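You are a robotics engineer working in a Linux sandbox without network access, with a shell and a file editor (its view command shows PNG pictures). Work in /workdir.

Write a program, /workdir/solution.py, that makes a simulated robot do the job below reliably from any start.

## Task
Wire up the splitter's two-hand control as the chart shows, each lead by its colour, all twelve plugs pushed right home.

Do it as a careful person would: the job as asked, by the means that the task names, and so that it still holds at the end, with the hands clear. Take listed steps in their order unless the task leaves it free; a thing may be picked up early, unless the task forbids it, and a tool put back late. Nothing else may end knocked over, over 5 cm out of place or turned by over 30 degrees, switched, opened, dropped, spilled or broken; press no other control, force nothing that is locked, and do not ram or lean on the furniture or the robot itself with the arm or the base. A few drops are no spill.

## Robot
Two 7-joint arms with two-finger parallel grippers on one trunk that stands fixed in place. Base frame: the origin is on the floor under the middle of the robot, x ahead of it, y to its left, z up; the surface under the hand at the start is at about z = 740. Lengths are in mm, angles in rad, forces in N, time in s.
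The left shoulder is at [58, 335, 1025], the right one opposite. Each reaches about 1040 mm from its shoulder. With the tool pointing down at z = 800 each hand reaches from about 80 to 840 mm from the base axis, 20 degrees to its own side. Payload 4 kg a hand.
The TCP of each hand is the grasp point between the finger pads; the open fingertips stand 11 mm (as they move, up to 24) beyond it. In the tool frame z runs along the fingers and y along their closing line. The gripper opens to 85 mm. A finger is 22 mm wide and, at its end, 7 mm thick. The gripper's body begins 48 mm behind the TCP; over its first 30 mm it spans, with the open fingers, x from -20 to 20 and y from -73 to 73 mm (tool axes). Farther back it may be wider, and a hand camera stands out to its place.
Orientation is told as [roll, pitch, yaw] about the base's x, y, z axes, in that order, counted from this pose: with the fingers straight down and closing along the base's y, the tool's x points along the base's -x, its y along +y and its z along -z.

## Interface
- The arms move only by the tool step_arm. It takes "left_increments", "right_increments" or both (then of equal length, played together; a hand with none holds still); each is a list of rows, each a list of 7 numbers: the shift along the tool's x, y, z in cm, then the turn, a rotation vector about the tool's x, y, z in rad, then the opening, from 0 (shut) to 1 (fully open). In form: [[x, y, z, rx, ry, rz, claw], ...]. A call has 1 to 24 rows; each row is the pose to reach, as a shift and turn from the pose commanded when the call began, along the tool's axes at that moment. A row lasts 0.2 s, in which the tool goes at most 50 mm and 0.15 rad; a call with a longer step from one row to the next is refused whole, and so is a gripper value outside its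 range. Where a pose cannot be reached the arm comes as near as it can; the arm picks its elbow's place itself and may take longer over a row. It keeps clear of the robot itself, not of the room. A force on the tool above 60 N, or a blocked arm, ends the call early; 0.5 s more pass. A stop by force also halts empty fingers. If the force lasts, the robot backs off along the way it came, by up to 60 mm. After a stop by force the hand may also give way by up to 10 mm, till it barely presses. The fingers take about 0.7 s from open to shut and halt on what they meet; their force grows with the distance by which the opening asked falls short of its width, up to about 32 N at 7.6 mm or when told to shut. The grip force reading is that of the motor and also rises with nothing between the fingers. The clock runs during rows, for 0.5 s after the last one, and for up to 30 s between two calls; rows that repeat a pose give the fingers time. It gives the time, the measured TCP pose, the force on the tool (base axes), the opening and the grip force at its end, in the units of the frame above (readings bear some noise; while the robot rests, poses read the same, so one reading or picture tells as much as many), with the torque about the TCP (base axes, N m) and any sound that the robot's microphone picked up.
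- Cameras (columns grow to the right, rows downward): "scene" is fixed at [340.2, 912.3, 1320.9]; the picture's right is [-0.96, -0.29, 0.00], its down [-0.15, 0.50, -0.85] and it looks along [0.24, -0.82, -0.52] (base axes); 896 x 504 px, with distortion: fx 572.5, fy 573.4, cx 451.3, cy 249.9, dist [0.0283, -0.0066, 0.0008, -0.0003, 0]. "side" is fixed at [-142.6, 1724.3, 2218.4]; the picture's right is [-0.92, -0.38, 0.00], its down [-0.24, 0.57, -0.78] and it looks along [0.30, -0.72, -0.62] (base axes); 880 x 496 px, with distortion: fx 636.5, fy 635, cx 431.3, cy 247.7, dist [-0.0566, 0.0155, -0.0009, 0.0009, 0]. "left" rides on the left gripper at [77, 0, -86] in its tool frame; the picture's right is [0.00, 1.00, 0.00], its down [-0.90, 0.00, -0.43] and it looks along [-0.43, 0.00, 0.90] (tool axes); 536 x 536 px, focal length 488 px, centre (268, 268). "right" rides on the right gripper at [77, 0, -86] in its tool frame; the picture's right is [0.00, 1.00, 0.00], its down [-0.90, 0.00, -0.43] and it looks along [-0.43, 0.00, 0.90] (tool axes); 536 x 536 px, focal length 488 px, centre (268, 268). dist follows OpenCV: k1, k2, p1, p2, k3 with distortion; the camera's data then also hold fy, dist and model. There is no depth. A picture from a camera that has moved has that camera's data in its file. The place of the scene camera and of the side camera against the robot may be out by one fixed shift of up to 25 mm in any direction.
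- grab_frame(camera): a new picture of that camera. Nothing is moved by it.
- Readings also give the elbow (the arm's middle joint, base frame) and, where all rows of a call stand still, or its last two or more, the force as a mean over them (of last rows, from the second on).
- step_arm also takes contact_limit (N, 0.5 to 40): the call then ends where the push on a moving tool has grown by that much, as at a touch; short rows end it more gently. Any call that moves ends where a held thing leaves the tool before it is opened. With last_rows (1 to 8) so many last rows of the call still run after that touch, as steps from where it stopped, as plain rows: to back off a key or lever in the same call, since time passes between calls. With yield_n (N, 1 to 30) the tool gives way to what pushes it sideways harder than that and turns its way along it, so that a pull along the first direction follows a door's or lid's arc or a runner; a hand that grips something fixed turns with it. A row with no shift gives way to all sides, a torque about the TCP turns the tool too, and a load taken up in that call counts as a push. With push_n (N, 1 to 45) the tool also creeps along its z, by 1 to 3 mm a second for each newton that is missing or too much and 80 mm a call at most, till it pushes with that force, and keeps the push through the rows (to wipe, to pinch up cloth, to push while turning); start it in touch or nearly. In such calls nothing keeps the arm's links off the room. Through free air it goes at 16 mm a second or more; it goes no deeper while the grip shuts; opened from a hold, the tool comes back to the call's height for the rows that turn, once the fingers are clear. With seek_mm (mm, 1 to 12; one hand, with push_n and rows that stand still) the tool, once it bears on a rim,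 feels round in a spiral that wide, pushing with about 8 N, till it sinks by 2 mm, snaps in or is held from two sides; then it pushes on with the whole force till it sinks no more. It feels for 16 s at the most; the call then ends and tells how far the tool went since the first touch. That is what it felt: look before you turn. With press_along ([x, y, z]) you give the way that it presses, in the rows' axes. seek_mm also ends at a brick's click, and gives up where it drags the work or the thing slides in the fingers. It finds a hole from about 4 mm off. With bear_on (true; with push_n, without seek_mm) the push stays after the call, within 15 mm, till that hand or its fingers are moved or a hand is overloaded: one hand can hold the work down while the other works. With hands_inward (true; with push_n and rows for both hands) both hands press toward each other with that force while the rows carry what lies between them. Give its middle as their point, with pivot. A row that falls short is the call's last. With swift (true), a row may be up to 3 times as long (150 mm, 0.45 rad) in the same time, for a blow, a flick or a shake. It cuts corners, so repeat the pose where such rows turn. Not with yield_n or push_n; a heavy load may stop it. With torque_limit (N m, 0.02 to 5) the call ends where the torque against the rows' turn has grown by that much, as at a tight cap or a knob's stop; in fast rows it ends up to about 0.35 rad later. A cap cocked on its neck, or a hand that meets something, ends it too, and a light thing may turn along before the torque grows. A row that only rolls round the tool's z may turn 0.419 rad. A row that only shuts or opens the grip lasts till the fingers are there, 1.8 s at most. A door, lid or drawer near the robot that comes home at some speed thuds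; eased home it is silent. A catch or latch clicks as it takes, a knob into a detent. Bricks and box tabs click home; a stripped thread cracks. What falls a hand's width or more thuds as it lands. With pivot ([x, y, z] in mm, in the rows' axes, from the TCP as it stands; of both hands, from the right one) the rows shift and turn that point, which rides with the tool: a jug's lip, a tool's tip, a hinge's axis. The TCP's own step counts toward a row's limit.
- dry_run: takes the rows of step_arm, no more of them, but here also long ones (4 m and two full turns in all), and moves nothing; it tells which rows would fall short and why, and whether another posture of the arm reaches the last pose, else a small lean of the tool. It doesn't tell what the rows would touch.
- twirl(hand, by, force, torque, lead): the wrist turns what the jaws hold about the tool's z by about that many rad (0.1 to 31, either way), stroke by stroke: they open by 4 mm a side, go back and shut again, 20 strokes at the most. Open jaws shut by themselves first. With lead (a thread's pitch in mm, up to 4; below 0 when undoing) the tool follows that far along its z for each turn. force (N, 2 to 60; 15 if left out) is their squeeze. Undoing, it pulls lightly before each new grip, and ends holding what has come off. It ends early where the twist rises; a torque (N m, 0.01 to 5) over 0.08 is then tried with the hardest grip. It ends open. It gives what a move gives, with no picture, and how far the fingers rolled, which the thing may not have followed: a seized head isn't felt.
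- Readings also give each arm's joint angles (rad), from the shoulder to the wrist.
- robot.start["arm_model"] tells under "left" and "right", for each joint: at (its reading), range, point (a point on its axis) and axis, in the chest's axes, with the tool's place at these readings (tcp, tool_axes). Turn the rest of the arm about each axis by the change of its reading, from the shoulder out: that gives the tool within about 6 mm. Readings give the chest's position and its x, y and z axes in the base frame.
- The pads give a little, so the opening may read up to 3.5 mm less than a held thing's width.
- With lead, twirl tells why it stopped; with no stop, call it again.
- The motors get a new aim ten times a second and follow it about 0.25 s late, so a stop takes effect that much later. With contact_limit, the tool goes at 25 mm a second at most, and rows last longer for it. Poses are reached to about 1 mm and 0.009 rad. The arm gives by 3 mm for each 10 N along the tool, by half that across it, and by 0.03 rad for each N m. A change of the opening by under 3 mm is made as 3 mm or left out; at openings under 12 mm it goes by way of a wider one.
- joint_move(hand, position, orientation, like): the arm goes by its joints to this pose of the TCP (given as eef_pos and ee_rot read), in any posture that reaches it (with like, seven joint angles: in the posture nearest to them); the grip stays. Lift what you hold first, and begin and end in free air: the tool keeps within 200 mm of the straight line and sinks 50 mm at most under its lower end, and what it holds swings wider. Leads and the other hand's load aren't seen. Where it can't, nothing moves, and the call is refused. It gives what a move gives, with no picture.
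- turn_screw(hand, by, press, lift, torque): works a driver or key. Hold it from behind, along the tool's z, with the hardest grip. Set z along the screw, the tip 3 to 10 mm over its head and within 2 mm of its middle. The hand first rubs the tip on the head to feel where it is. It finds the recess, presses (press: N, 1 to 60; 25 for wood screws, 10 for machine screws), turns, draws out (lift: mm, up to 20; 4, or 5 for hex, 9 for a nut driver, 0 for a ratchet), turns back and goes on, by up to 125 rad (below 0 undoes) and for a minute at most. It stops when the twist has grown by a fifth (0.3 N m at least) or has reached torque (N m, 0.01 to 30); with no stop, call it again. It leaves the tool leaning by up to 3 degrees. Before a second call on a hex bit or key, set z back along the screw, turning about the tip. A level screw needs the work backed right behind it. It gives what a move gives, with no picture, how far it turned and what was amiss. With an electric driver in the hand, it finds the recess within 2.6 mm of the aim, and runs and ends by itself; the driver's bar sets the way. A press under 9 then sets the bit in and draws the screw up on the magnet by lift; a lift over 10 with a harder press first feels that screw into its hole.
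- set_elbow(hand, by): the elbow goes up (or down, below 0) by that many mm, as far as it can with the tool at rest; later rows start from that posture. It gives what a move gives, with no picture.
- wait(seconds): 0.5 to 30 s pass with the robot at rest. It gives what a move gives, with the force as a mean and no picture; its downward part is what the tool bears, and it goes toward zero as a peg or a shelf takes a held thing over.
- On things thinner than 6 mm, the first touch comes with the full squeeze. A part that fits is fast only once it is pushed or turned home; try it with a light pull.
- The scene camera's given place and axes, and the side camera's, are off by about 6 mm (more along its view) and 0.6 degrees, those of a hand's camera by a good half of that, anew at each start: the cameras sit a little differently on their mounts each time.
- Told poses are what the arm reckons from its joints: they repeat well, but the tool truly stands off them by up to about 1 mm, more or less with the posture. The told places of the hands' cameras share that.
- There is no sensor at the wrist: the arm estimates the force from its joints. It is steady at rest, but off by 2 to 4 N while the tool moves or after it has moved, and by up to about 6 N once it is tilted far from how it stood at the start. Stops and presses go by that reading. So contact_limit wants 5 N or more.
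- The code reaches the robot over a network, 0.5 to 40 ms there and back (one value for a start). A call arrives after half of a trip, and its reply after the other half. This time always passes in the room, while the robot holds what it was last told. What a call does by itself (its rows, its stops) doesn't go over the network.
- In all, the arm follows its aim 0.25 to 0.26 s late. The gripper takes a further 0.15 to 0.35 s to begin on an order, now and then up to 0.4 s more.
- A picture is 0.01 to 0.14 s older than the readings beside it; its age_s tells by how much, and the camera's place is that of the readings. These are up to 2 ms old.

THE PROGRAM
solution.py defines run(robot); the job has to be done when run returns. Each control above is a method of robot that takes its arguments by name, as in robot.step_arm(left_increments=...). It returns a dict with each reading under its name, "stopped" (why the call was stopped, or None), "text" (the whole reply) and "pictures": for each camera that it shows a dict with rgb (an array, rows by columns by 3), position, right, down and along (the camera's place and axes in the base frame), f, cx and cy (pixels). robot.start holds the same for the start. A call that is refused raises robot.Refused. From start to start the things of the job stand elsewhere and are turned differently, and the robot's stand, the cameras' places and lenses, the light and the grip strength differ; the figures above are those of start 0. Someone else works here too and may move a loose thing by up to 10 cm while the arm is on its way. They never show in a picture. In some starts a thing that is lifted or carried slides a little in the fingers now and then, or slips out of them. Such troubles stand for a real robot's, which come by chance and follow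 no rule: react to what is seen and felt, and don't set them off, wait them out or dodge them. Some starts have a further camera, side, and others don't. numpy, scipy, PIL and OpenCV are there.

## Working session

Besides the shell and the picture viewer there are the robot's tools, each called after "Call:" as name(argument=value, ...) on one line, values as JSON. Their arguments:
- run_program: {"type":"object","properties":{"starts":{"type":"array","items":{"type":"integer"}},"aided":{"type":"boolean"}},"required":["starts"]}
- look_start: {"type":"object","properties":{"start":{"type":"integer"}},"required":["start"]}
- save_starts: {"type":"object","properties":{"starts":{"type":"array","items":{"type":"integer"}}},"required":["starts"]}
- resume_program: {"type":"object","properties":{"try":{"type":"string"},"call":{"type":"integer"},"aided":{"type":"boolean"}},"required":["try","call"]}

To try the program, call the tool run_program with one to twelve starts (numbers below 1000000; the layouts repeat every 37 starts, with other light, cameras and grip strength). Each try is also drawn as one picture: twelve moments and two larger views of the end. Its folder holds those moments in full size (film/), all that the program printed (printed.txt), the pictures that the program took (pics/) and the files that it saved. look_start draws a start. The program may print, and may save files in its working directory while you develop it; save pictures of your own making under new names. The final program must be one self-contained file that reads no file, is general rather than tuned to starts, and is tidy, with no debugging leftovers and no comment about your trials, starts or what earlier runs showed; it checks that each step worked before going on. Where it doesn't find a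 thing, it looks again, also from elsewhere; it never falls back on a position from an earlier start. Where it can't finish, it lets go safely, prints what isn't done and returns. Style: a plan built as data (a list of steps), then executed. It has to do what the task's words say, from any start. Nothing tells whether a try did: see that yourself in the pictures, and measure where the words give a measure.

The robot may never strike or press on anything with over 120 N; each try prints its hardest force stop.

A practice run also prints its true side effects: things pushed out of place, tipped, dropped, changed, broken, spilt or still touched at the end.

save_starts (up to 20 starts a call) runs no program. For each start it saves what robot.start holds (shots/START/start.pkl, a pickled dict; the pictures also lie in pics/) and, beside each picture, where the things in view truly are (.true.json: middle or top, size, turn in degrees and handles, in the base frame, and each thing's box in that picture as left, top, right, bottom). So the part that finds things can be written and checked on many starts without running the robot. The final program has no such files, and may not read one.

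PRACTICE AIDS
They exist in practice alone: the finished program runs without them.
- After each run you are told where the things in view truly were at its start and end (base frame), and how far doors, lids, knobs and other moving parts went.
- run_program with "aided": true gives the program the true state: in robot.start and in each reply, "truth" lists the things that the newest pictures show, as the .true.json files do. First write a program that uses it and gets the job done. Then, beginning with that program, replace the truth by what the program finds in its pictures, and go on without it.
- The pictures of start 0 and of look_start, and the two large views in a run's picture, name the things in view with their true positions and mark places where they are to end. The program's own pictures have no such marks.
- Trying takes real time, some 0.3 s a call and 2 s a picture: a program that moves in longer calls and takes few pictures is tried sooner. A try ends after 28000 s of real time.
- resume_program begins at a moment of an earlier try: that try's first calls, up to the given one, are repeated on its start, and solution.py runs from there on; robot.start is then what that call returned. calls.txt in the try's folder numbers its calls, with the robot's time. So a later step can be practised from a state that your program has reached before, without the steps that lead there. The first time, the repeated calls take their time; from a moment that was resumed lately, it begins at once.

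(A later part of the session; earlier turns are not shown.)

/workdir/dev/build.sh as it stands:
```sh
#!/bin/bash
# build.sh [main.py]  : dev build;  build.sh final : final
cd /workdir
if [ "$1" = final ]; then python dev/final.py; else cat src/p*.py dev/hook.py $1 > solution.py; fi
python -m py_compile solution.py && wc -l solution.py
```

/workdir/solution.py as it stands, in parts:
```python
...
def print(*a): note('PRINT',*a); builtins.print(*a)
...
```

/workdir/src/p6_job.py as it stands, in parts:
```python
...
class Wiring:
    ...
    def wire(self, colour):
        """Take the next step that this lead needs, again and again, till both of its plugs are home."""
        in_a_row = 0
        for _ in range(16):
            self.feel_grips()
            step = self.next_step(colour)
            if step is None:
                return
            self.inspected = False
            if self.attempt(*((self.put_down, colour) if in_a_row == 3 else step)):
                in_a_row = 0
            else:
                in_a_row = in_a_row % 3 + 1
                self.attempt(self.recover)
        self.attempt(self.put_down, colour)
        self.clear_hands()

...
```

```bash
cd /workdir; cat src/p4_plug.py src/p5_robot.py; cat dev/header.txt; cat dev/final.py
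```

```text
# ------------------------------------------------------------------ seeing a plug


class Plug:
    """Where a plug is: its middle and the way that its pin points."""

    def __init__(self, middle, axis, score=0.0):
        self.middle, self.axis, self.score = np.array(middle, float), unit(axis), score

    def at(self, distance):
        """The point on the axis that far from the tip."""
        return self.middle + (MIDDLE - distance) * self.axis

    def into(self, place, axes):
        return Plug(axes.T @ (self.middle - place), axes.T @ self.axis, self.score)

    def out_of(self, place, axes):
        return Plug(place + axes @ self.middle, axes @ self.axis, self.score)


def radius(distance):
    return np.interp(distance, *PROFILE.T)


def outline():
    """Pairs of near points along a plug's visible edges, as (from the tip, across, toward the eye)."""
    along = np.r_[2:13:2.0, 14.5, 16.5, 18.5, 22:39:2.0, 43:51:1.5]
    pairs = [[(s, side * radius(s), 0) for s in (at - 0.4, at + 0.4)] for at in along for side in (-1, 1)]
    for s, r, widest in ((0.5, 3.6, 0.9), (PIN, PLUG_RADIUS, 1.2), (COLLAR, 7.3, 1.2)):
        pairs += [[(s, r * np.sin(a), r * np.cos(a)) for a in (at - 0.05, at + 0.05)]
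                  for at in np.linspace(-widest, widest, 8)]
    return np.array(pairs).transpose(1, 0, 2)


def colour_probes():
    """Points that should and should not show the lead's colour, and their weights."""
    inside = [(s, c, 3) for s in (24, 29, 34) for c in (-4.8, 0, 4.8)] + [(s, 0, 1) for s in (42, 46, 50, 54)]
    outside = [(s, c * (radius(s) + 3), 0) for s in (23, 29, 35, 47, 52) for c in (-1, 1)]
    outside += [(16, c, 5) for c in (-4, 0, 4)] + [(6, c, 0) for c in (-7.5, 7.5)] + [(s, 0, 2) for s in (-4, 3, 8)]
    weights = np.r_[np.full(len(inside), 1 / len(inside)), np.full(len(outside), -1 / len(outside))]
    return np.array(inside + outside, float), weights


# The least fit of a plug that lies or stands, and of one between the fingers, which is seen by its edges alone.
GOOD_FIT, HELD_FIT = 1.65, 0.63
# A hanging plug has no others near it but may have anything behind it, so its colour counts for less.
ALOFT_TINT, ALOFT_FIT = 0.4, 0.8
# A held plug can pivot where the pads pinch it; to their camera a straight one seems tipped by that much (rad).
PINCH, SEEMING_TILT = 34.0, -0.057
OUTLINE = outline()
PROBES, PROBE_WEIGHTS = colour_probes()


def plug_pixels(view, middles, axes, points):
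    """The pixels of these model points for each of many plug poses."""
    across = unit(np.cross(axes, view.position - middles))
    frames = np.stack(np.broadcast_arrays(-axes, across, np.cross(across, axes)), 1)
    return view.project(middles[:, None] + (points - [MIDDLE, 0, 0]) @ frames)


def colour_fit(view, colour, middles, axes):
    return sample(view.mask(colour), plug_pixels(view, middles, axes, PROBES)) @ PROBE_WEIGHTS


def edge_fit(view, middles, axes):
    first, second = (plug_pixels(view, middles, axes, points) for points in OUTLINE)
    tx, ty = np.moveaxis(unit(second - first + 1e-9), -1, 0)
    xx, xy, yy = np.moveaxis(sample(view.edges(), (first + second) / 2), -1, 0)
    crossing = np.clip(xx * ty * ty - 2 * xy * tx * ty + yy * tx * tx, 0, xx + yy)
    return 2 * (np.sqrt(crossing) - 0.7 * np.sqrt(xx + yy - crossing + 1e-9)).mean(-1)


def full_fit(views, colour, middles, axes, tint=1.0):
    """How well each pose fits the views by its edges and, with the weight tint, by its colour."""
    return np.mean([tint * colour_fit(v, colour, middles, axes) + edge_fit(v, middles, axes) for v in views], 0)


def sight_plug(views, colour, guess, shift=2.0, depth=5.0, tilt=0.1, tint=1.0, penalty=None):
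    """The pose near a guess that fits the views best; shift, depth (mm) and tilt (rad) say how near."""
    random = np.random.default_rng(0)
    ray = unit(guess.middle - views[0].position)
    across = unit(np.cross(guess.axis, ray))
    shifts, tilts = np.array([across, np.cross(across, ray), ray]), np.array([across, np.cross(across, guess.axis)])
    mean, cover = np.zeros(5), np.diag(np.array([shift, shift, depth, tilt, tilt]) ** 2)
    for _ in range(22):
        tries = np.vstack([mean, random.multivariate_normal(mean, cover, 180)])
        middles, axes = guess.middle + tries[:, :3] @ shifts, unit(guess.axis + tries[:, 3:] @ tilts)
        scores = full_fit(views, colour, middles, axes, tint)
        order = np.argsort(-(scores - (penalty(middles, axes) if penalty else 0)))
        steps = tries[order[:22]] - mean
        mean, cover = mean + steps.mean(0), 0.25 * cover + 0.75 * steps.T @ steps / len(steps)
    return Plug(middles[order[0]], axes[order[0]], scores[order[0]])


def settle_depth(views, colour, view, plug, near, reach):
    """Slide and tip a plug in the ways that one view cannot tell, till it fits all the views best."""
    ray = unit(plug.middle - view.position)
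    depth, tilt = np.array(list(product(np.arange(-reach, reach), np.arange(-0.6, 0.61, 0.1)))).T[..., None]
    middles, axes = plug.middle + depth * ray, unit(plug.axis + tilt * unit(ray - ray @ plug.axis * plug.axis))
    scores = full_fit(views, colour, middles, axes, ALOFT_TINT) - (np.linalg.norm(middles - near, axis=1) > reach)
    return Plug(middles[scores.argmax()], axes[scores.argmax()], scores.max())


def merge_sightings(views, plugs):
    """The one plug that several views show, and by how many mm they disagree."""
    pull, push, lean = np.zeros((3, 3)), np.zeros(3), np.zeros((3, 3))
    for view, plug in zip(views, plugs):
        distance, ray = np.linalg.norm(plug.middle - view.position), unit(plug.middle - view.position)
        across = unit(np.cross(plug.axis, ray))
        trust = 0.05 + ramp(plug.score, 0.9, GOOD_FIT)
        weight = trust * (np.eye(3) - 0.94 * np.outer(ray, ray)) / distance ** 2
        pull, push = pull + weight, push + weight @ plug.middle
        lean += trust * (np.outer(across, across) + 0.02 * (np.eye(3) - np.outer(plug.axis, plug.axis))) / distance
    middle, axis = np.linalg.solve(pull, push), np.linalg.eigh(lean)[1][:, 0]
    miss = max(np.linalg.norm(np.cross(middle - v.position, unit(p.middle - v.position))) for v, p in zip(views, plugs))
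    return Plug(middle, axis * np.sign(axis @ plugs[0].axis), np.mean([plug.score for plug in plugs])), miss


def best_apart(middles, scores, count, apart):
    """The indices of the best scores whose places lie apart from each other."""
    scores, chosen = scores.copy(), []
    for _ in range(count):
        chosen.append(scores.argmax())
        scores[np.linalg.norm(middles - middles[chosen[-1]], axis=1) < apart] = -np.inf
    return chosen


def hanging_guesses(view, colour, near, reach):
    """The likeliest poses of a hanging plug in one view, at the distance of the place near which it hangs."""
    spread = np.arange(-reach, reach + 1, 2.0)
    middles = near + np.array([at for at in product(spread, spread) if np.hypot(*at) < reach]) @ view.axes.T[:2]
    showing = sample(cv2.blur(view.mask(colour), (15, 15)), view.project(middles + 4 * UP))
    middles = middles[showing >= min(0.15, showing.max())]
    leans = np.array([np.sin(tilt) * toward(heading) - np.cos(tilt) * UP
                      for tilt, step in ((0, 360), (0.25, 60), (0.5, 30), (0.83, 30), (1.18, 24), (1.53, 20))
                      for heading in range(0, 360, step)])
    scores = np.array([full_fit([view], colour, middles, lean[None], ALOFT_TINT) for lean in leans])
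    return [sight_plug([view], colour, Plug(middles[i], leans[scores[:, i].argmax()]), tint=ALOFT_TINT)
            for i in best_apart(middles, scores.max(0), 9 if colour == "white" else 4, 10)]


def find_hanging(views, colour, near, reach):
    """The plug that hangs within reach of a place; a bend in its cable may hold it out level."""
    guesses = [settle_depth(views, colour, view, guess, near, reach) for view in views
               for guess in hanging_guesses(view, colour, near, reach)]
    guesses.sort(key=lambda plug: -plug.score)
    return max((sight_plug(views, colour, guess, 1.5, 2.5, tint=ALOFT_TINT) for guess in guesses[:4]),
               key=lambda plug: plug.score)


def find_lying(view, colour, board):
    """The plugs of a colour that lie on the bench or on the board, best first."""
    size, mask = int(10 * view.f / (view.position[2] - TABLE_Z)) | 1, view.mask(colour)
    blobs = cv2.blur(mask, (size, size)) - 0.8 * cv2.blur(mask, (4 * size + 1, 4 * size + 1))
    stride = max(2, size // 4)
    spots = stride * np.argwhere(blobs[::stride, ::stride] > 0.3)[:, ::-1].astype(float)
    low, high = (view.on_level(spots, TABLE_Z + PLUG_RADIUS + z) for z in (0, 40))
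    bodies = np.where(board.height(high)[:, None] > TABLE_Z + 20, high, low)
    back, across, _ = board.to_local(bodies).T
    strengths = sample(blobs, spots) - 9.0 * ((bodies[:, 0] < 250) | (back > np.where(abs(across) < 330, 200, 330)))
    bodies = bodies[np.argsort(-strengths)[:min(500, (strengths > 0).sum())]]
    if not len(bodies):
        return []
    ways = np.array([toward(heading) for heading in range(0, 360, 12)])
    axes = np.tile(ways, (len(bodies), 1))
    middles = np.repeat(bodies, len(ways), 0) + 4.5 * axes
    scores = colour_fit(view, colour, middles, axes) + 0.3 * edge_fit(view, middles, axes)
    found = []
    for i in best_apart(middles + 5 * axes, scores, 9, 10):
        z = middles[i, 2]
        found.append(sight_plug([view], colour, Plug(middles[i], axes[i]),
                                penalty=lambda m, a: ((m[:, 2] - z) / 25) ** 2 + (a[:, 2] / 0.6) ** 2))
    found.sort(key=lambda plug: -plug.score)
    return [plug for k, plug in enumerate(found) if plug.score > GOOD_FIT
            and all(np.linalg.norm(plug.middle - better.middle) > 11 for better in found[:k])]


Grasp = namedtuple("Grasp", "cost point plug opening by_body")


def lying_grasps(view, colour, board):
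    """Ways to pinch the plugs of a colour from above, by the body or by the cable behind it."""
    clutter = cv2.blur(np.max([view.mask(any_colour) for any_colour in COLOURS], 0), (3, 3))
    grasps = []
    for plug in find_lying(view, colour, board):
        across = unit(np.cross(UP, plug.axis))
        likeness = max(colour_fit(view, other, plug.middle[None], plug.axis[None])[0]
                       for other in HUES if other != colour)
        for distance, half, openings, price in ((29, 8.5, (28, 21), 0), (60, 5, (20, 15), 0.22)):
            for opening, shift in product(openings, (0, -1, 1)):
                point = plug.at(distance) + shift * (opening / 2 - half - 1.5) * across
                sideways = [y for y in np.arange(-opening / 2 - 8, opening / 2 + 8.1)
                            if abs(y + (point - plug.middle) @ across) > half]
                swept = point + np.array([x * plug.axis + y * across for x in range(-12, 13, 3) for y in sideways])
                links = point + np.array([x * plug.axis + y * across for x in (-13, 13) for y in range(-36, 37, 12)])
                cost = price + sample(clutter, view.project(swept)).mean() + 0.02 * abs(shift) + 0.4 / opening
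                cost += 0.1 * (2.2 - plug.score) + abs(plug.axis[2]) / 3 + 2 * ramp(likeness, 0.3, 0.7)
                hemmed_in = board.height(links).max() > point[2] + 12
                grasps.append(Grasp(cost + hemmed_in, point, plug, opening, price == 0))
    return grasps


def slant_of(held):
    return np.degrees(np.arctan2(held.axis[0], held.axis[2]))


def sight_held(view, guess):
    """The plug between the fingers as their own camera shows it; it and the guess are in the tool's axes."""
    def slipped(along, across, tilt):
        ways = np.cos(tilt) * guess.axis + np.sin(tilt) * np.cross([0, 1, 0], guess.axis)
        pinch = guess.at(PINCH) * [1, 0, 1] + along * guess.axis + across * np.array([0, 1, 0])
        return pinch + (PINCH - MIDDLE) * ways, ways

    grid = np.array(list(product(np.arange(-13, 13.1, 0.5), np.arange(-2, 2.1, 0.5), np.arange(-0.25, 0.26, 0.025))))
    middles, ways = slipped(*(grid + [0, 0, SEEMING_TILT]).T[..., None])
    place, axes = view.hand_pose
    scores = edge_fit(view, place + middles @ axes.T, ways @ axes.T)
    likely = scores - 0.01 * ((grid / [4, np.inf, 0.14]) ** 2).sum(1)
    along, across, tilt = np.average(grid, 0, np.exp((likely - likely.max()) / 0.01))
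    score = scores[likely.argmax()]
    note(f"held {np.round([along, across, tilt], 2)} {score:.2f}")
    if score < HELD_FIT:
        return Plug(guess.middle, guess.axis, score)
    # One view tells a tilt poorly, so only a clear one is believed, and only as far as the hand can make up for it.
    tilt = (tilt - np.clip(tilt, -0.03, 0.03)) * ramp(score, 0.7, 0.9)
    tilt = np.clip(tilt, *np.radians(np.array([22, 43]) - slant_of(guess)))
    return Plug(*slipped(along, across, tilt), score)


def sight_standing(view, colour, mouth):
    """How well a plug of that colour is seen in a socket, and by how many mm it stands above home."""
    grid = np.array(list(product([0], np.arange(-1.5, 1.6, 0.5), np.arange(-3, 9, 0.25))))
    middles, axes = mouth + SEATED * UP + grid, np.tile(-UP, (len(grid), 1))
    scores = colour_fit(view, colour, middles, axes) + edge_fit(view, middles, axes)
    return scores.max() * view.sees(mouth + SEATED * UP, 30), grid[scores.argmax(), 2]

# ------------------------------------------------------------------ moving the arms


class Trouble(Exception):
    """A step did not work out."""


class Stopped(Trouble):
    """A move was ended early by a force, a blocked arm or a lost hold."""


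class Arms:
    """Both arms, moved by poses in the base frame."""

    ROW_TIME, MOST_ROWS, FULL_OPENING = 0.2, 24, 85.0

    def __init__(self, robot):
        self.robot = robot
        self.state = dict(robot.start)
        self.aim = {hand: self.pose(hand) for hand in SIDE}
        self.claw = {hand: min(1.0, self.opening(hand) / self.FULL_OPENING) for hand in SIDE}
        self.mounts = {hand: np.zeros(6) for hand in SIDE}
        self.sounds = []

    def pose(self, hand):
        return np.array(self.state[hand + "_eef_pos"], float), from_angles(self.state[hand + "_ee_rot"])

    def opening(self, hand):
        return float(self.state[hand + "_opening"])

    def joints(self, hand):
        return np.array(self.state[hand + "_joint angles"], float)

    def wound_up(self, hand):
        """Whether the arm is near a joint's limit or has its elbow turned inward."""
        swing, spread, _, elbow, _, _, roll = self.joints(hand)
        return swing > 0.7 or spread < 0.2 or elbow > 2.4 or abs(roll) > 2.8

    def call(self, control, **arguments):
        try:
            reply = getattr(self.robot, control)(**arguments)
        except self.robot.Refused as refusal:
            raise Trouble(f"{control} was refused: {refusal}") from refusal
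        self.state.update({"heard": None}, **reply)  # dev
        self.state.update(reply)
        if reply.get("heard"):
            self.sounds.append(str(reply["heard"]))
        return reply

    def heard(self, word):
        """How often that sound has been heard."""
        return sum(word in sound for sound in self.sounds)

    def wait(self, seconds):
        self.call("wait", seconds=seconds)

    def look(self, hand):
        picture = self.robot.grab_frame(camera=hand)["pictures"][hand]
        return View(hand, self.pose(hand), picture, self.mounts[hand])

    def rows(self, hand, poses):
        place, axes = self.aim[hand]
        return [[*map(float, axes.T @ (p - place) / 10), *map(float, turn_between(axes, r)), self.claw[hand]]
                for p, r in poses]

    def reaches(self, hand, *path):
        reply = self.robot.dry_run(**{hand + "_increments": self.rows(hand, path)})
        return not any("fall short" in key for key in reply)

    def play(self, poses, **options):
        """Send each hand through its poses, one a row; returns why it was stopped, or None."""
        for first in range(0, len(next(iter(poses.values()))), self.MOST_ROWS):
            part = {hand: row[first:first + self.MOST_ROWS] for hand, row in poses.items()}
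            reply = self.call("step_arm", **{h + "_increments": self.rows(h, p) for h, p in part.items()}, **options)
            for hand in part:
                self.aim[hand] = self.pose(hand) if reply["stopped"] else part[hand][-1]
            if reply["stopped"]:
                return reply["stopped"]
        return None

    def move(self, paths, speed=240.0, spin=0.7, ease=3, **options):
        """Take the hands together through their lists of (place, axes), evened out over that many rows."""
        legs = max(len(path) for path in paths.values())
        paths = {h: [self.aim[h], *path, *[path[-1]] * (legs - len(path))] for h, path in paths.items()}
        lasts = [max(max(np.linalg.norm(path[i + 1][0] - path[i][0]) / speed,
                         np.linalg.norm(turn_between(path[i][1], path[i + 1][1])) / spin, 1e-3)
                     for path in paths.values()) for i in range(legs)]
        marks = np.r_[0, np.cumsum(lasts)]
        count = int(np.ceil(marks[-1] / self.ROW_TIME))
        times = np.clip(np.arange(2 - ease, count + ease) / count, 0, 1) * marks[-1]
        poses = {}
        for hand, path in paths.items():
            places = make_interp_spline(marks, [place for place, _ in path], k=1)(times)
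            turns = Slerp(marks, Rotation.from_matrix([axes for _, axes in path]))(times)
            poses[hand] = [(places[i:i + ease].mean(0), turns[i:i + ease].mean().as_matrix())
                           for i in range(count + ease - 1)]
        return self.play(poses, **options)

    def travel(self, paths, **options):
        """A move through free air, which has to arrive."""
        stopped = self.move(paths, **options)
        short = [hand for hand in paths if np.linalg.norm(self.pose(hand)[0] - paths[hand][-1][0]) > 12
                 or np.linalg.norm(turn_between(self.pose(hand)[1], paths[hand][-1][1])) > 0.1]
        for hand in short:
            if np.linalg.norm(self.state[hand + "_wrist_force"]) < 12:
                self.aim[hand] = self.pose(hand)
        if stopped:
            raise Stopped(stopped)
        if short:
            raise Trouble(f"the {short[0]} hand fell short of its aim")

    def go(self, hand, *path, **options):
        self.travel({hand: list(path)}, **options)

    def feel(self, hand, pose, limit):
        """Go slowly to a pose; True if something in the way pushed back that hard."""
        return bool(self.move({hand: [pose]}, speed=25, ease=1, contact_limit=limit))

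    def shifted(self, hand, shift):
        place, axes = self.aim[hand]
        return place + shift, axes

    def set_opening(self, hand, opening):
        """The opening that the fingers take with the next move."""
        self.claw[hand] = float(opening) / self.FULL_OPENING

    def grip(self, hand, opening):
        self.set_opening(hand, opening)
        self.play({hand: [self.aim[hand]]})
        return self.opening(hand)

    def elbow_to(self, hand, z):
        self.call("set_elbow", hand=hand, by=float(z - self.state[hand + "_elbow"][2]))

    def swing_to(self, hand, place, axes, like, tries=4):
        """Go by the joints to a pose, in the posture nearest to the given one; ask again if no way is found."""
        angles = Rotation.from_matrix(axes @ np.diag([-1.0, 1.0, -1.0])).as_euler("xyz")
        try:
            self.call("joint_move", hand=hand, position=[*map(float, place)], orientation=[*map(float, angles)],
                      like=list(like))
        except Trouble:
            if tries == 1:
                raise
            self.swing_to(hand, place, axes, like, tries - 1)
        self.aim[hand] = self.pose(hand)

"""Wire up the splitter's two-hand control as its chart shows.

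The hand cameras find the board and read the chart. Each lead is then picked off the bench by one plug and held up,
so that the hands can take both of its plugs lengthwise in turn. Each plug is tapped into its socket's hole and
pressed till it is heard to snap in. At the end the sockets are looked over, and a doubtful plug is pressed again.
Lengths are in mm and forces in N; headings, leans and slants are in degrees.
"""

import glob,re
parts=[open(f).read().strip('\n') for f in sorted(glob.glob('/workdir/src/p*.py'))]
text=open('/workdir/dev/header.txt').read()+'\n\n\n'.join(parts)+'\n'
lines=[l for l in text.split('\n') if not re.match(r'\s*note\(',l) and not l.endswith('# dev')]
open('/workdir/solution.py','w').write('\n'.join(lines))
for i,l in enumerate(lines,1):
    if len(l)>120: print('long',i,len(l),l.strip()[:60])
```

```bash
cd /workdir; ls -d runs/046*; grep -v "^tap\|^rock\|^held\|^standing\|^mouth" runs/046_start4013/printed.txt | cut -c1-200 | head -120
```

```text
runs/046_start3019
runs/046_start3025
runs/046_start3028
runs/046_start3031
runs/046_start4003
runs/046_start4009
runs/046_start4011
runs/046_start4013
runs/046_start4016
runs/046_start4023
runs/046_start4027
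runs/046_start4029
take_hanging: its plug hangs too crooked to be reached.
take_hanging: its plug hangs too crooked to be reached.
take_hanging: its plug hangs too crooked to be reached.
take_hanging: its plug hangs too crooked to be reached.
take_hanging: its plug hangs too crooked to be reached.
take_hanging: its plug hangs too crooked to be reached.
put_down: stopped in row 11 (right hand): the held thing left the tool; the commanded pose is now the measured one.
```

```bash
cd /workdir; cat dev/hook.py dev/m_one.py dev/chk.py
```

```text
# ---- dev hook
import pickle, time, os, builtins, traceback
LOG=open('log.txt','a',buffering=1); T0=time.time()
def note(*a): LOG.write('>> '+' '.join(map(str,a))+'\n')
def print(*a): note('PRINT',*a); builtins.print(*a)
class Spy:
    def __init__(s,robot):
        s.r=robot; s.start=robot.start; s.Refused=robot.Refused; s.n=0; s.tag=''; s.last=dict(robot.start); s.truth=None; s.job=None; s.colour=''; s.prev=('','')
    def __getattr__(s,name):
        f=getattr(s.r,name)
        def g(**k):
            st=[x.name for x in traceback.extract_stack()[:-1]]; tag='/'.join([x for x in st[st.index('run')+1:] if x not in('run','look','call','play','move','travel','go','<listcomp>','<dictcomp>','<genexpr>','wire','g','wrap','attempt','insist')][-2:])
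            try: o=f(**k)
            except Exception as e:
                s.n+=1; LOG.write(f'#{s.n} {tag} REFUSED {e}\n'); raise
            s.n+=1
            if name=='grab_frame':
                c=k['camera']; s.truth=o.get('truth'); p=dict(o['pictures'][c]); j=s.job
                if 'still_view' in tag and getattr(s,'prev',('',''))[0]==tag and os.path.exists(s.prev[1]): os.remove(s.prev[1])
                s.prev=(tag,f'p{s.n:04d}_{c}.pkl'); p['rgb']=cv2.imencode('.png',np.asarray(p['rgb']))[1]
                pickle.dump({'cam':p,'hand':c,'st':{a:b for a,b in s.last.items() if a not in('pictures','truth','text','arm_model')},'truth':s.truth,'tag':tag,'colour':s.colour,'mount':j and j.arms.mounts.get(c),'board':j and j.board and j.board.pose,'held':j and {h:v and (v.middle,v.axis) for h,v in j.held.items()},'seated':j and set(j.seated)},open(s.prev[1],'wb'))
                tr=' '.join(f"{[round(x) for x in t['centre']]}t{t['tilt']}".replace(' ','') for t in s.truth or [] if t['name']==s.colour+' plug')
                ih=''
                for h in SIDE:
                    if j and j.held.get(h) and tr:
                        e=j.held[h].out_of(*j.arms.pose(h)); t=min((t for t in s.truth if t['name']==s.colour+' plug'),key=lambda t:np.linalg.norm(t['centre']-e.middle))
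                        ih+=f" {h[0]}err{np.round(j.arms.pose(h)[1].T@(t['centre']-e.middle),1).tolist()}t{t['tilt']-np.degrees(np.arccos(abs(e.axis[2]))):+.0f}".replace(', ',',')
                LOG.write(f'#{s.n} pic {c} {tag} {tr}{ih}\n')
            elif name!='dry_run':
                s.last.update(o); hs=[h for h in SIDE if h+'_increments' in k or k.get('hand')==h]
                LOG.write(f"#{s.n} {tag} t={o['time']:.0f}/{time.time()-T0:.0f} "+' | '.join(f"{h[0]} {np.round(o[h+'_eef_pos']).astype(int).tolist()} F{np.round(o[h+'_wrist_force']).astype(int).tolist()} op{o[h+'_opening']} j{np.round(o[h+'_joint angles'],1).tolist()} e{o[h+'_elbow'][2]:.0f}".replace(', ',',') for h in hs)+' '+(o['stopped'] or '')[:110]+' '+str(o.get('heard') or '')+'\n')
                if 'push_n' in k: LOG.write('   '+str([b for a,b in o.items() if 'first touch' in a])+'\n')
            return o
        return g

_run=run
def run(robot):
    _run(Spy(robot))
"""chk.py RUNDIRS : heights of the blue plugs and crops of them from a run's own pictures (final builds)"""
import lib
from lib import *
from multiprocessing import Pool
from PIL import Image
lib.find_fingers=lambda own:(np.zeros((0,3)),np.zeros((0,2)))
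def load(f,m=np.zeros(6)):
    c=json.load(open(f)); c['rgb']=np.asarray(Image.open(f[:-5]+'.png').convert('RGB')); h='left' if 'left' in f.split('/')[-1] else 'right'
    return View(h,None,c,m)
def one(run):
    fs=sorted((f for f in glob.glob(run+'/pics/*.json') if f.endswith(('left.json','right.json'))),key=lambda f:int(f.split('/')[-1].split('_')[0]))
    fs=[f for f in fs if int(f.split('/')[-1].split('_')[0])>0]
    V=[load(f) for f in fs[:6]]; r=fit_board(V,find_board(V[:2]))
    if r is None: return run,'no board',[]
    b,M=r; txt='';ims=[]
    E=[load(f) for f in fs[-6:]]
    for v in E: v.place(M[v.hand])
    for s in('F','MOTOR'):
        m=b.socket(s); (fit,h),i=max((sight_standing(v,'blue',m),i) for i,v in enumerate(E)); txt+=f' {s} end {h:.2f}({fit:.1f})'
        near=[f for f in fs[8:-6] if np.linalg.norm(np.array(json.load(open(f))['position'])-m)<215]
        L=[load(f) for f in near]
        for v in L: v.place(M[v.hand])
        C=[(sight_standing(v,'blue',m),k) for k,v in enumerate(L)]
        views=[E[i]]
        if C:
            (f2,h2),k=max(C); txt+=f' close {h2:.2f}({f2:.1f});'
        for v in views:
            u=v.project(m+12*UP); w=int(62*v.f/np.linalg.norm(m-v.position)); ims.append(cv2.resize(cv2.getRectSubPix(u8(v),(w,w),tuple(map(float,u))),(150,150),interpolation=cv2.INTER_CUBIC))
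    calls=open(run+'/calls.txt').read().strip().split('\n')[-1]
    return run,txt+' | '+calls,ims
if __name__=='__main__':
    with Pool(6) as p: R=p.map(one,sys.argv[1:])
    ims=[];nm=[]
    for run,t,im in R: print(run[5:],t); ims+=im; nm+=[run[-4:]+' '+s for s in('F','MOT')][:len(im)]
    tile(ims,8,'view/t.png',None,nm)
```

```bash
cd /workdir; grep -n ">> hanging\|PRINT\|>> lying" runs/046_start4013/log.txt | cut -c1-160 | sed -n 1,70p
```

```text
24:>> lying [513.7 296.3 746.8] [-0.99  0.07 -0.08] 2.11 0.2 True 28
44:>> hanging [499.8 -43.1 958.4] [-0.02  0.04 -1.  ] 1.42
47:>> hanging [499.7 -43.1 957.8] [-0.01  0.05 -1.  ] 1.40 h70 s34
70:>> hanging [481.3  13.8 982.5] [-0.41 -0.19 -0.89] 1.11
73:>> hanging [481.4  13.6 982.5] [-0.4  -0.21 -0.89] 1.07 h-100 s28
131:>> lying [ 405.  -161.2  745.5] [-0.84 -0.53 -0.1 ] 2.12 0.3 True 28
151:>> hanging [507.7 -18.7 989.6] [0.99 0.1  0.07] 1.45
153:>> PRINT take_hanging: its plug hangs too crooked to be reached.
168:>> hanging [508.7 -19.2 989.2] [0.99 0.11 0.07] 1.40
170:>> PRINT take_hanging: its plug hangs too crooked to be reached.
189:>> hanging [508.5 -19.3 989.1] [0.99 0.11 0.07] 1.45
191:>> PRINT take_hanging: its plug hangs too crooked to be reached.
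211:>> lying [ 671.4 -388.4  745.9] [ 0.25 -0.97 -0.06] 2.08 0.5 True 28
243:>> hanging [438.6  14.5 958. ] [-0.72  0.61 -0.34] 1.37
244:>> PRINT take_hanging: its plug hangs too crooked to be reached.
259:>> hanging [438.8  14.9 958.4] [-0.72  0.61 -0.34] 1.36
260:>> PRINT take_hanging: its plug hangs too crooked to be reached.
275:>> hanging [438.7  14.4 957.9] [-0.72  0.62 -0.33] 1.37
276:>> PRINT take_hanging: its plug hangs too crooked to be reached.
282:>> PRINT put_down: stopped in row 11 (right hand): the held thing left the tool; the commanded pose is now the measured one.
298:>> lying [ 636.9 -318.4  746. ] [-0.1   0.99 -0.04] 2.18 0.4 True 28
318:>> hanging [506.7 -19.6 984.7] [0.97 0.22 0.05] 1.47
322:>> hanging [507.7 -20.8 983.9] [0.95 0.3  0.09] 1.40 h0 s28
355:>> hanging [511.9 -11.9 956.4] [ 0.42 -0.66 -0.63] 1.57
359:>> hanging [512.2 -11.5 956.1] [ 0.42 -0.67 -0.61] 1.50 h-10 s28
421:>> lying [533.3 374.2 745. ] [-0.97 -0.23 -0.12] 2.11 0.3 True 28
441:>> hanging [499.5 -41.2 957.2] [-0.02  0.04 -1.  ] 1.43
444:>> hanging [499.5 -41.1 956.9] [-0.02  0.05 -1.  ] 1.43 h70 s34
465:>> hanging [480.8  12.9 984. ] [-0.41 -0.21 -0.89] 1.40
468:>> hanging [480.9  12.7 983.9] [-0.4  -0.22 -0.89] 1.42 h-100 s28
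553:>> lying [ 394.3 -249.6  749.5] [-0.99  0.09 -0.06] 2.15 0.5 True 28
575:>> hanging [510.3  36.5 950.9] [-0.01 -0.04 -1.  ] 1.38
578:>> hanging [510.7  36.1 950. ] [-0.01 -0.06 -1.  ] 1.37 h-70 s34
601:>> hanging [428.1   5.3 971.2] [ 0.48 -0.17 -0.86] 1.55
605:>> hanging [428.2   5.5 971. ] [ 0.49 -0.17 -0.86] 1.50 h20 s28
667:>> lying [ 550.4 -482.8  746.8] [-0.86 -0.5  -0.11] 2.13 0.3 True 28
689:>> hanging [493.1  42.5 954.1] [-0.02 -0.04 -1.  ] 1.42
692:>> hanging [493.5  42.2 953.2] [-0.01 -0.05 -1.  ] 1.39 h-70 s34
713:>> hanging [489.5 -15.8 979.9] [-0.4   0.12 -0.91] 1.49
716:>> hanging [489.4 -15.8 979.8] [-0.39  0.13 -0.91] 1.48 h80 s33
774:>> lying [536.5 268.8 747.8] [-0.76  0.65 -0.08] 2.16 0.5 True 28
790:>> lying [539.  273.7 749.4] [-0.75  0.65 -0.11] 2.16 0.6 False 20
806:>> lying [542.  319.8 745.1] [-0.72  0.68 -0.09] 2.19 0.4 True 28
830:>> hanging [504.1 -41.2 951.8] [-0.12  0.03 -0.99] 1.47
833:>> hanging [504.  -41.1 951.5] [-0.11  0.04 -0.99] 1.43 h80 s36
854:>> hanging [480.5  22.7 980.7] [-0.29 -0.36 -0.88] 1.37
857:>> hanging [480.5  22.6 980.5] [-0.29 -0.36 -0.88] 1.44 h-100 s28
```

```bash
cd /workdir; sed -i 's/for _ in range(16):/for _ in range(24):/' src/p6_job.py; grep -n "range(24)" src/p6_job.py; dev/build.sh final; grep -n "note\|# dev\|truth\|open(" solution.py; python -m pyflakes solution.py 2>&1 | head; cp solution.py dev/final_v2.py; python -c "
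print([(s,s%37) for s in (5012,5000,5003,5006,5009,5015,5018,5021,5024,5027,5030,4996)])"
```

```text
549:        for _ in range(24):
1334 solution.py
python3.13: No module named pyflakes
[(5012, 17), (5000, 5), (5003, 8), (5006, 11), (5009, 14), (5015, 20), (5018, 23), (5021, 26), (5024, 29), (5027, 32), (5030, 35), (4996, 1)]
```

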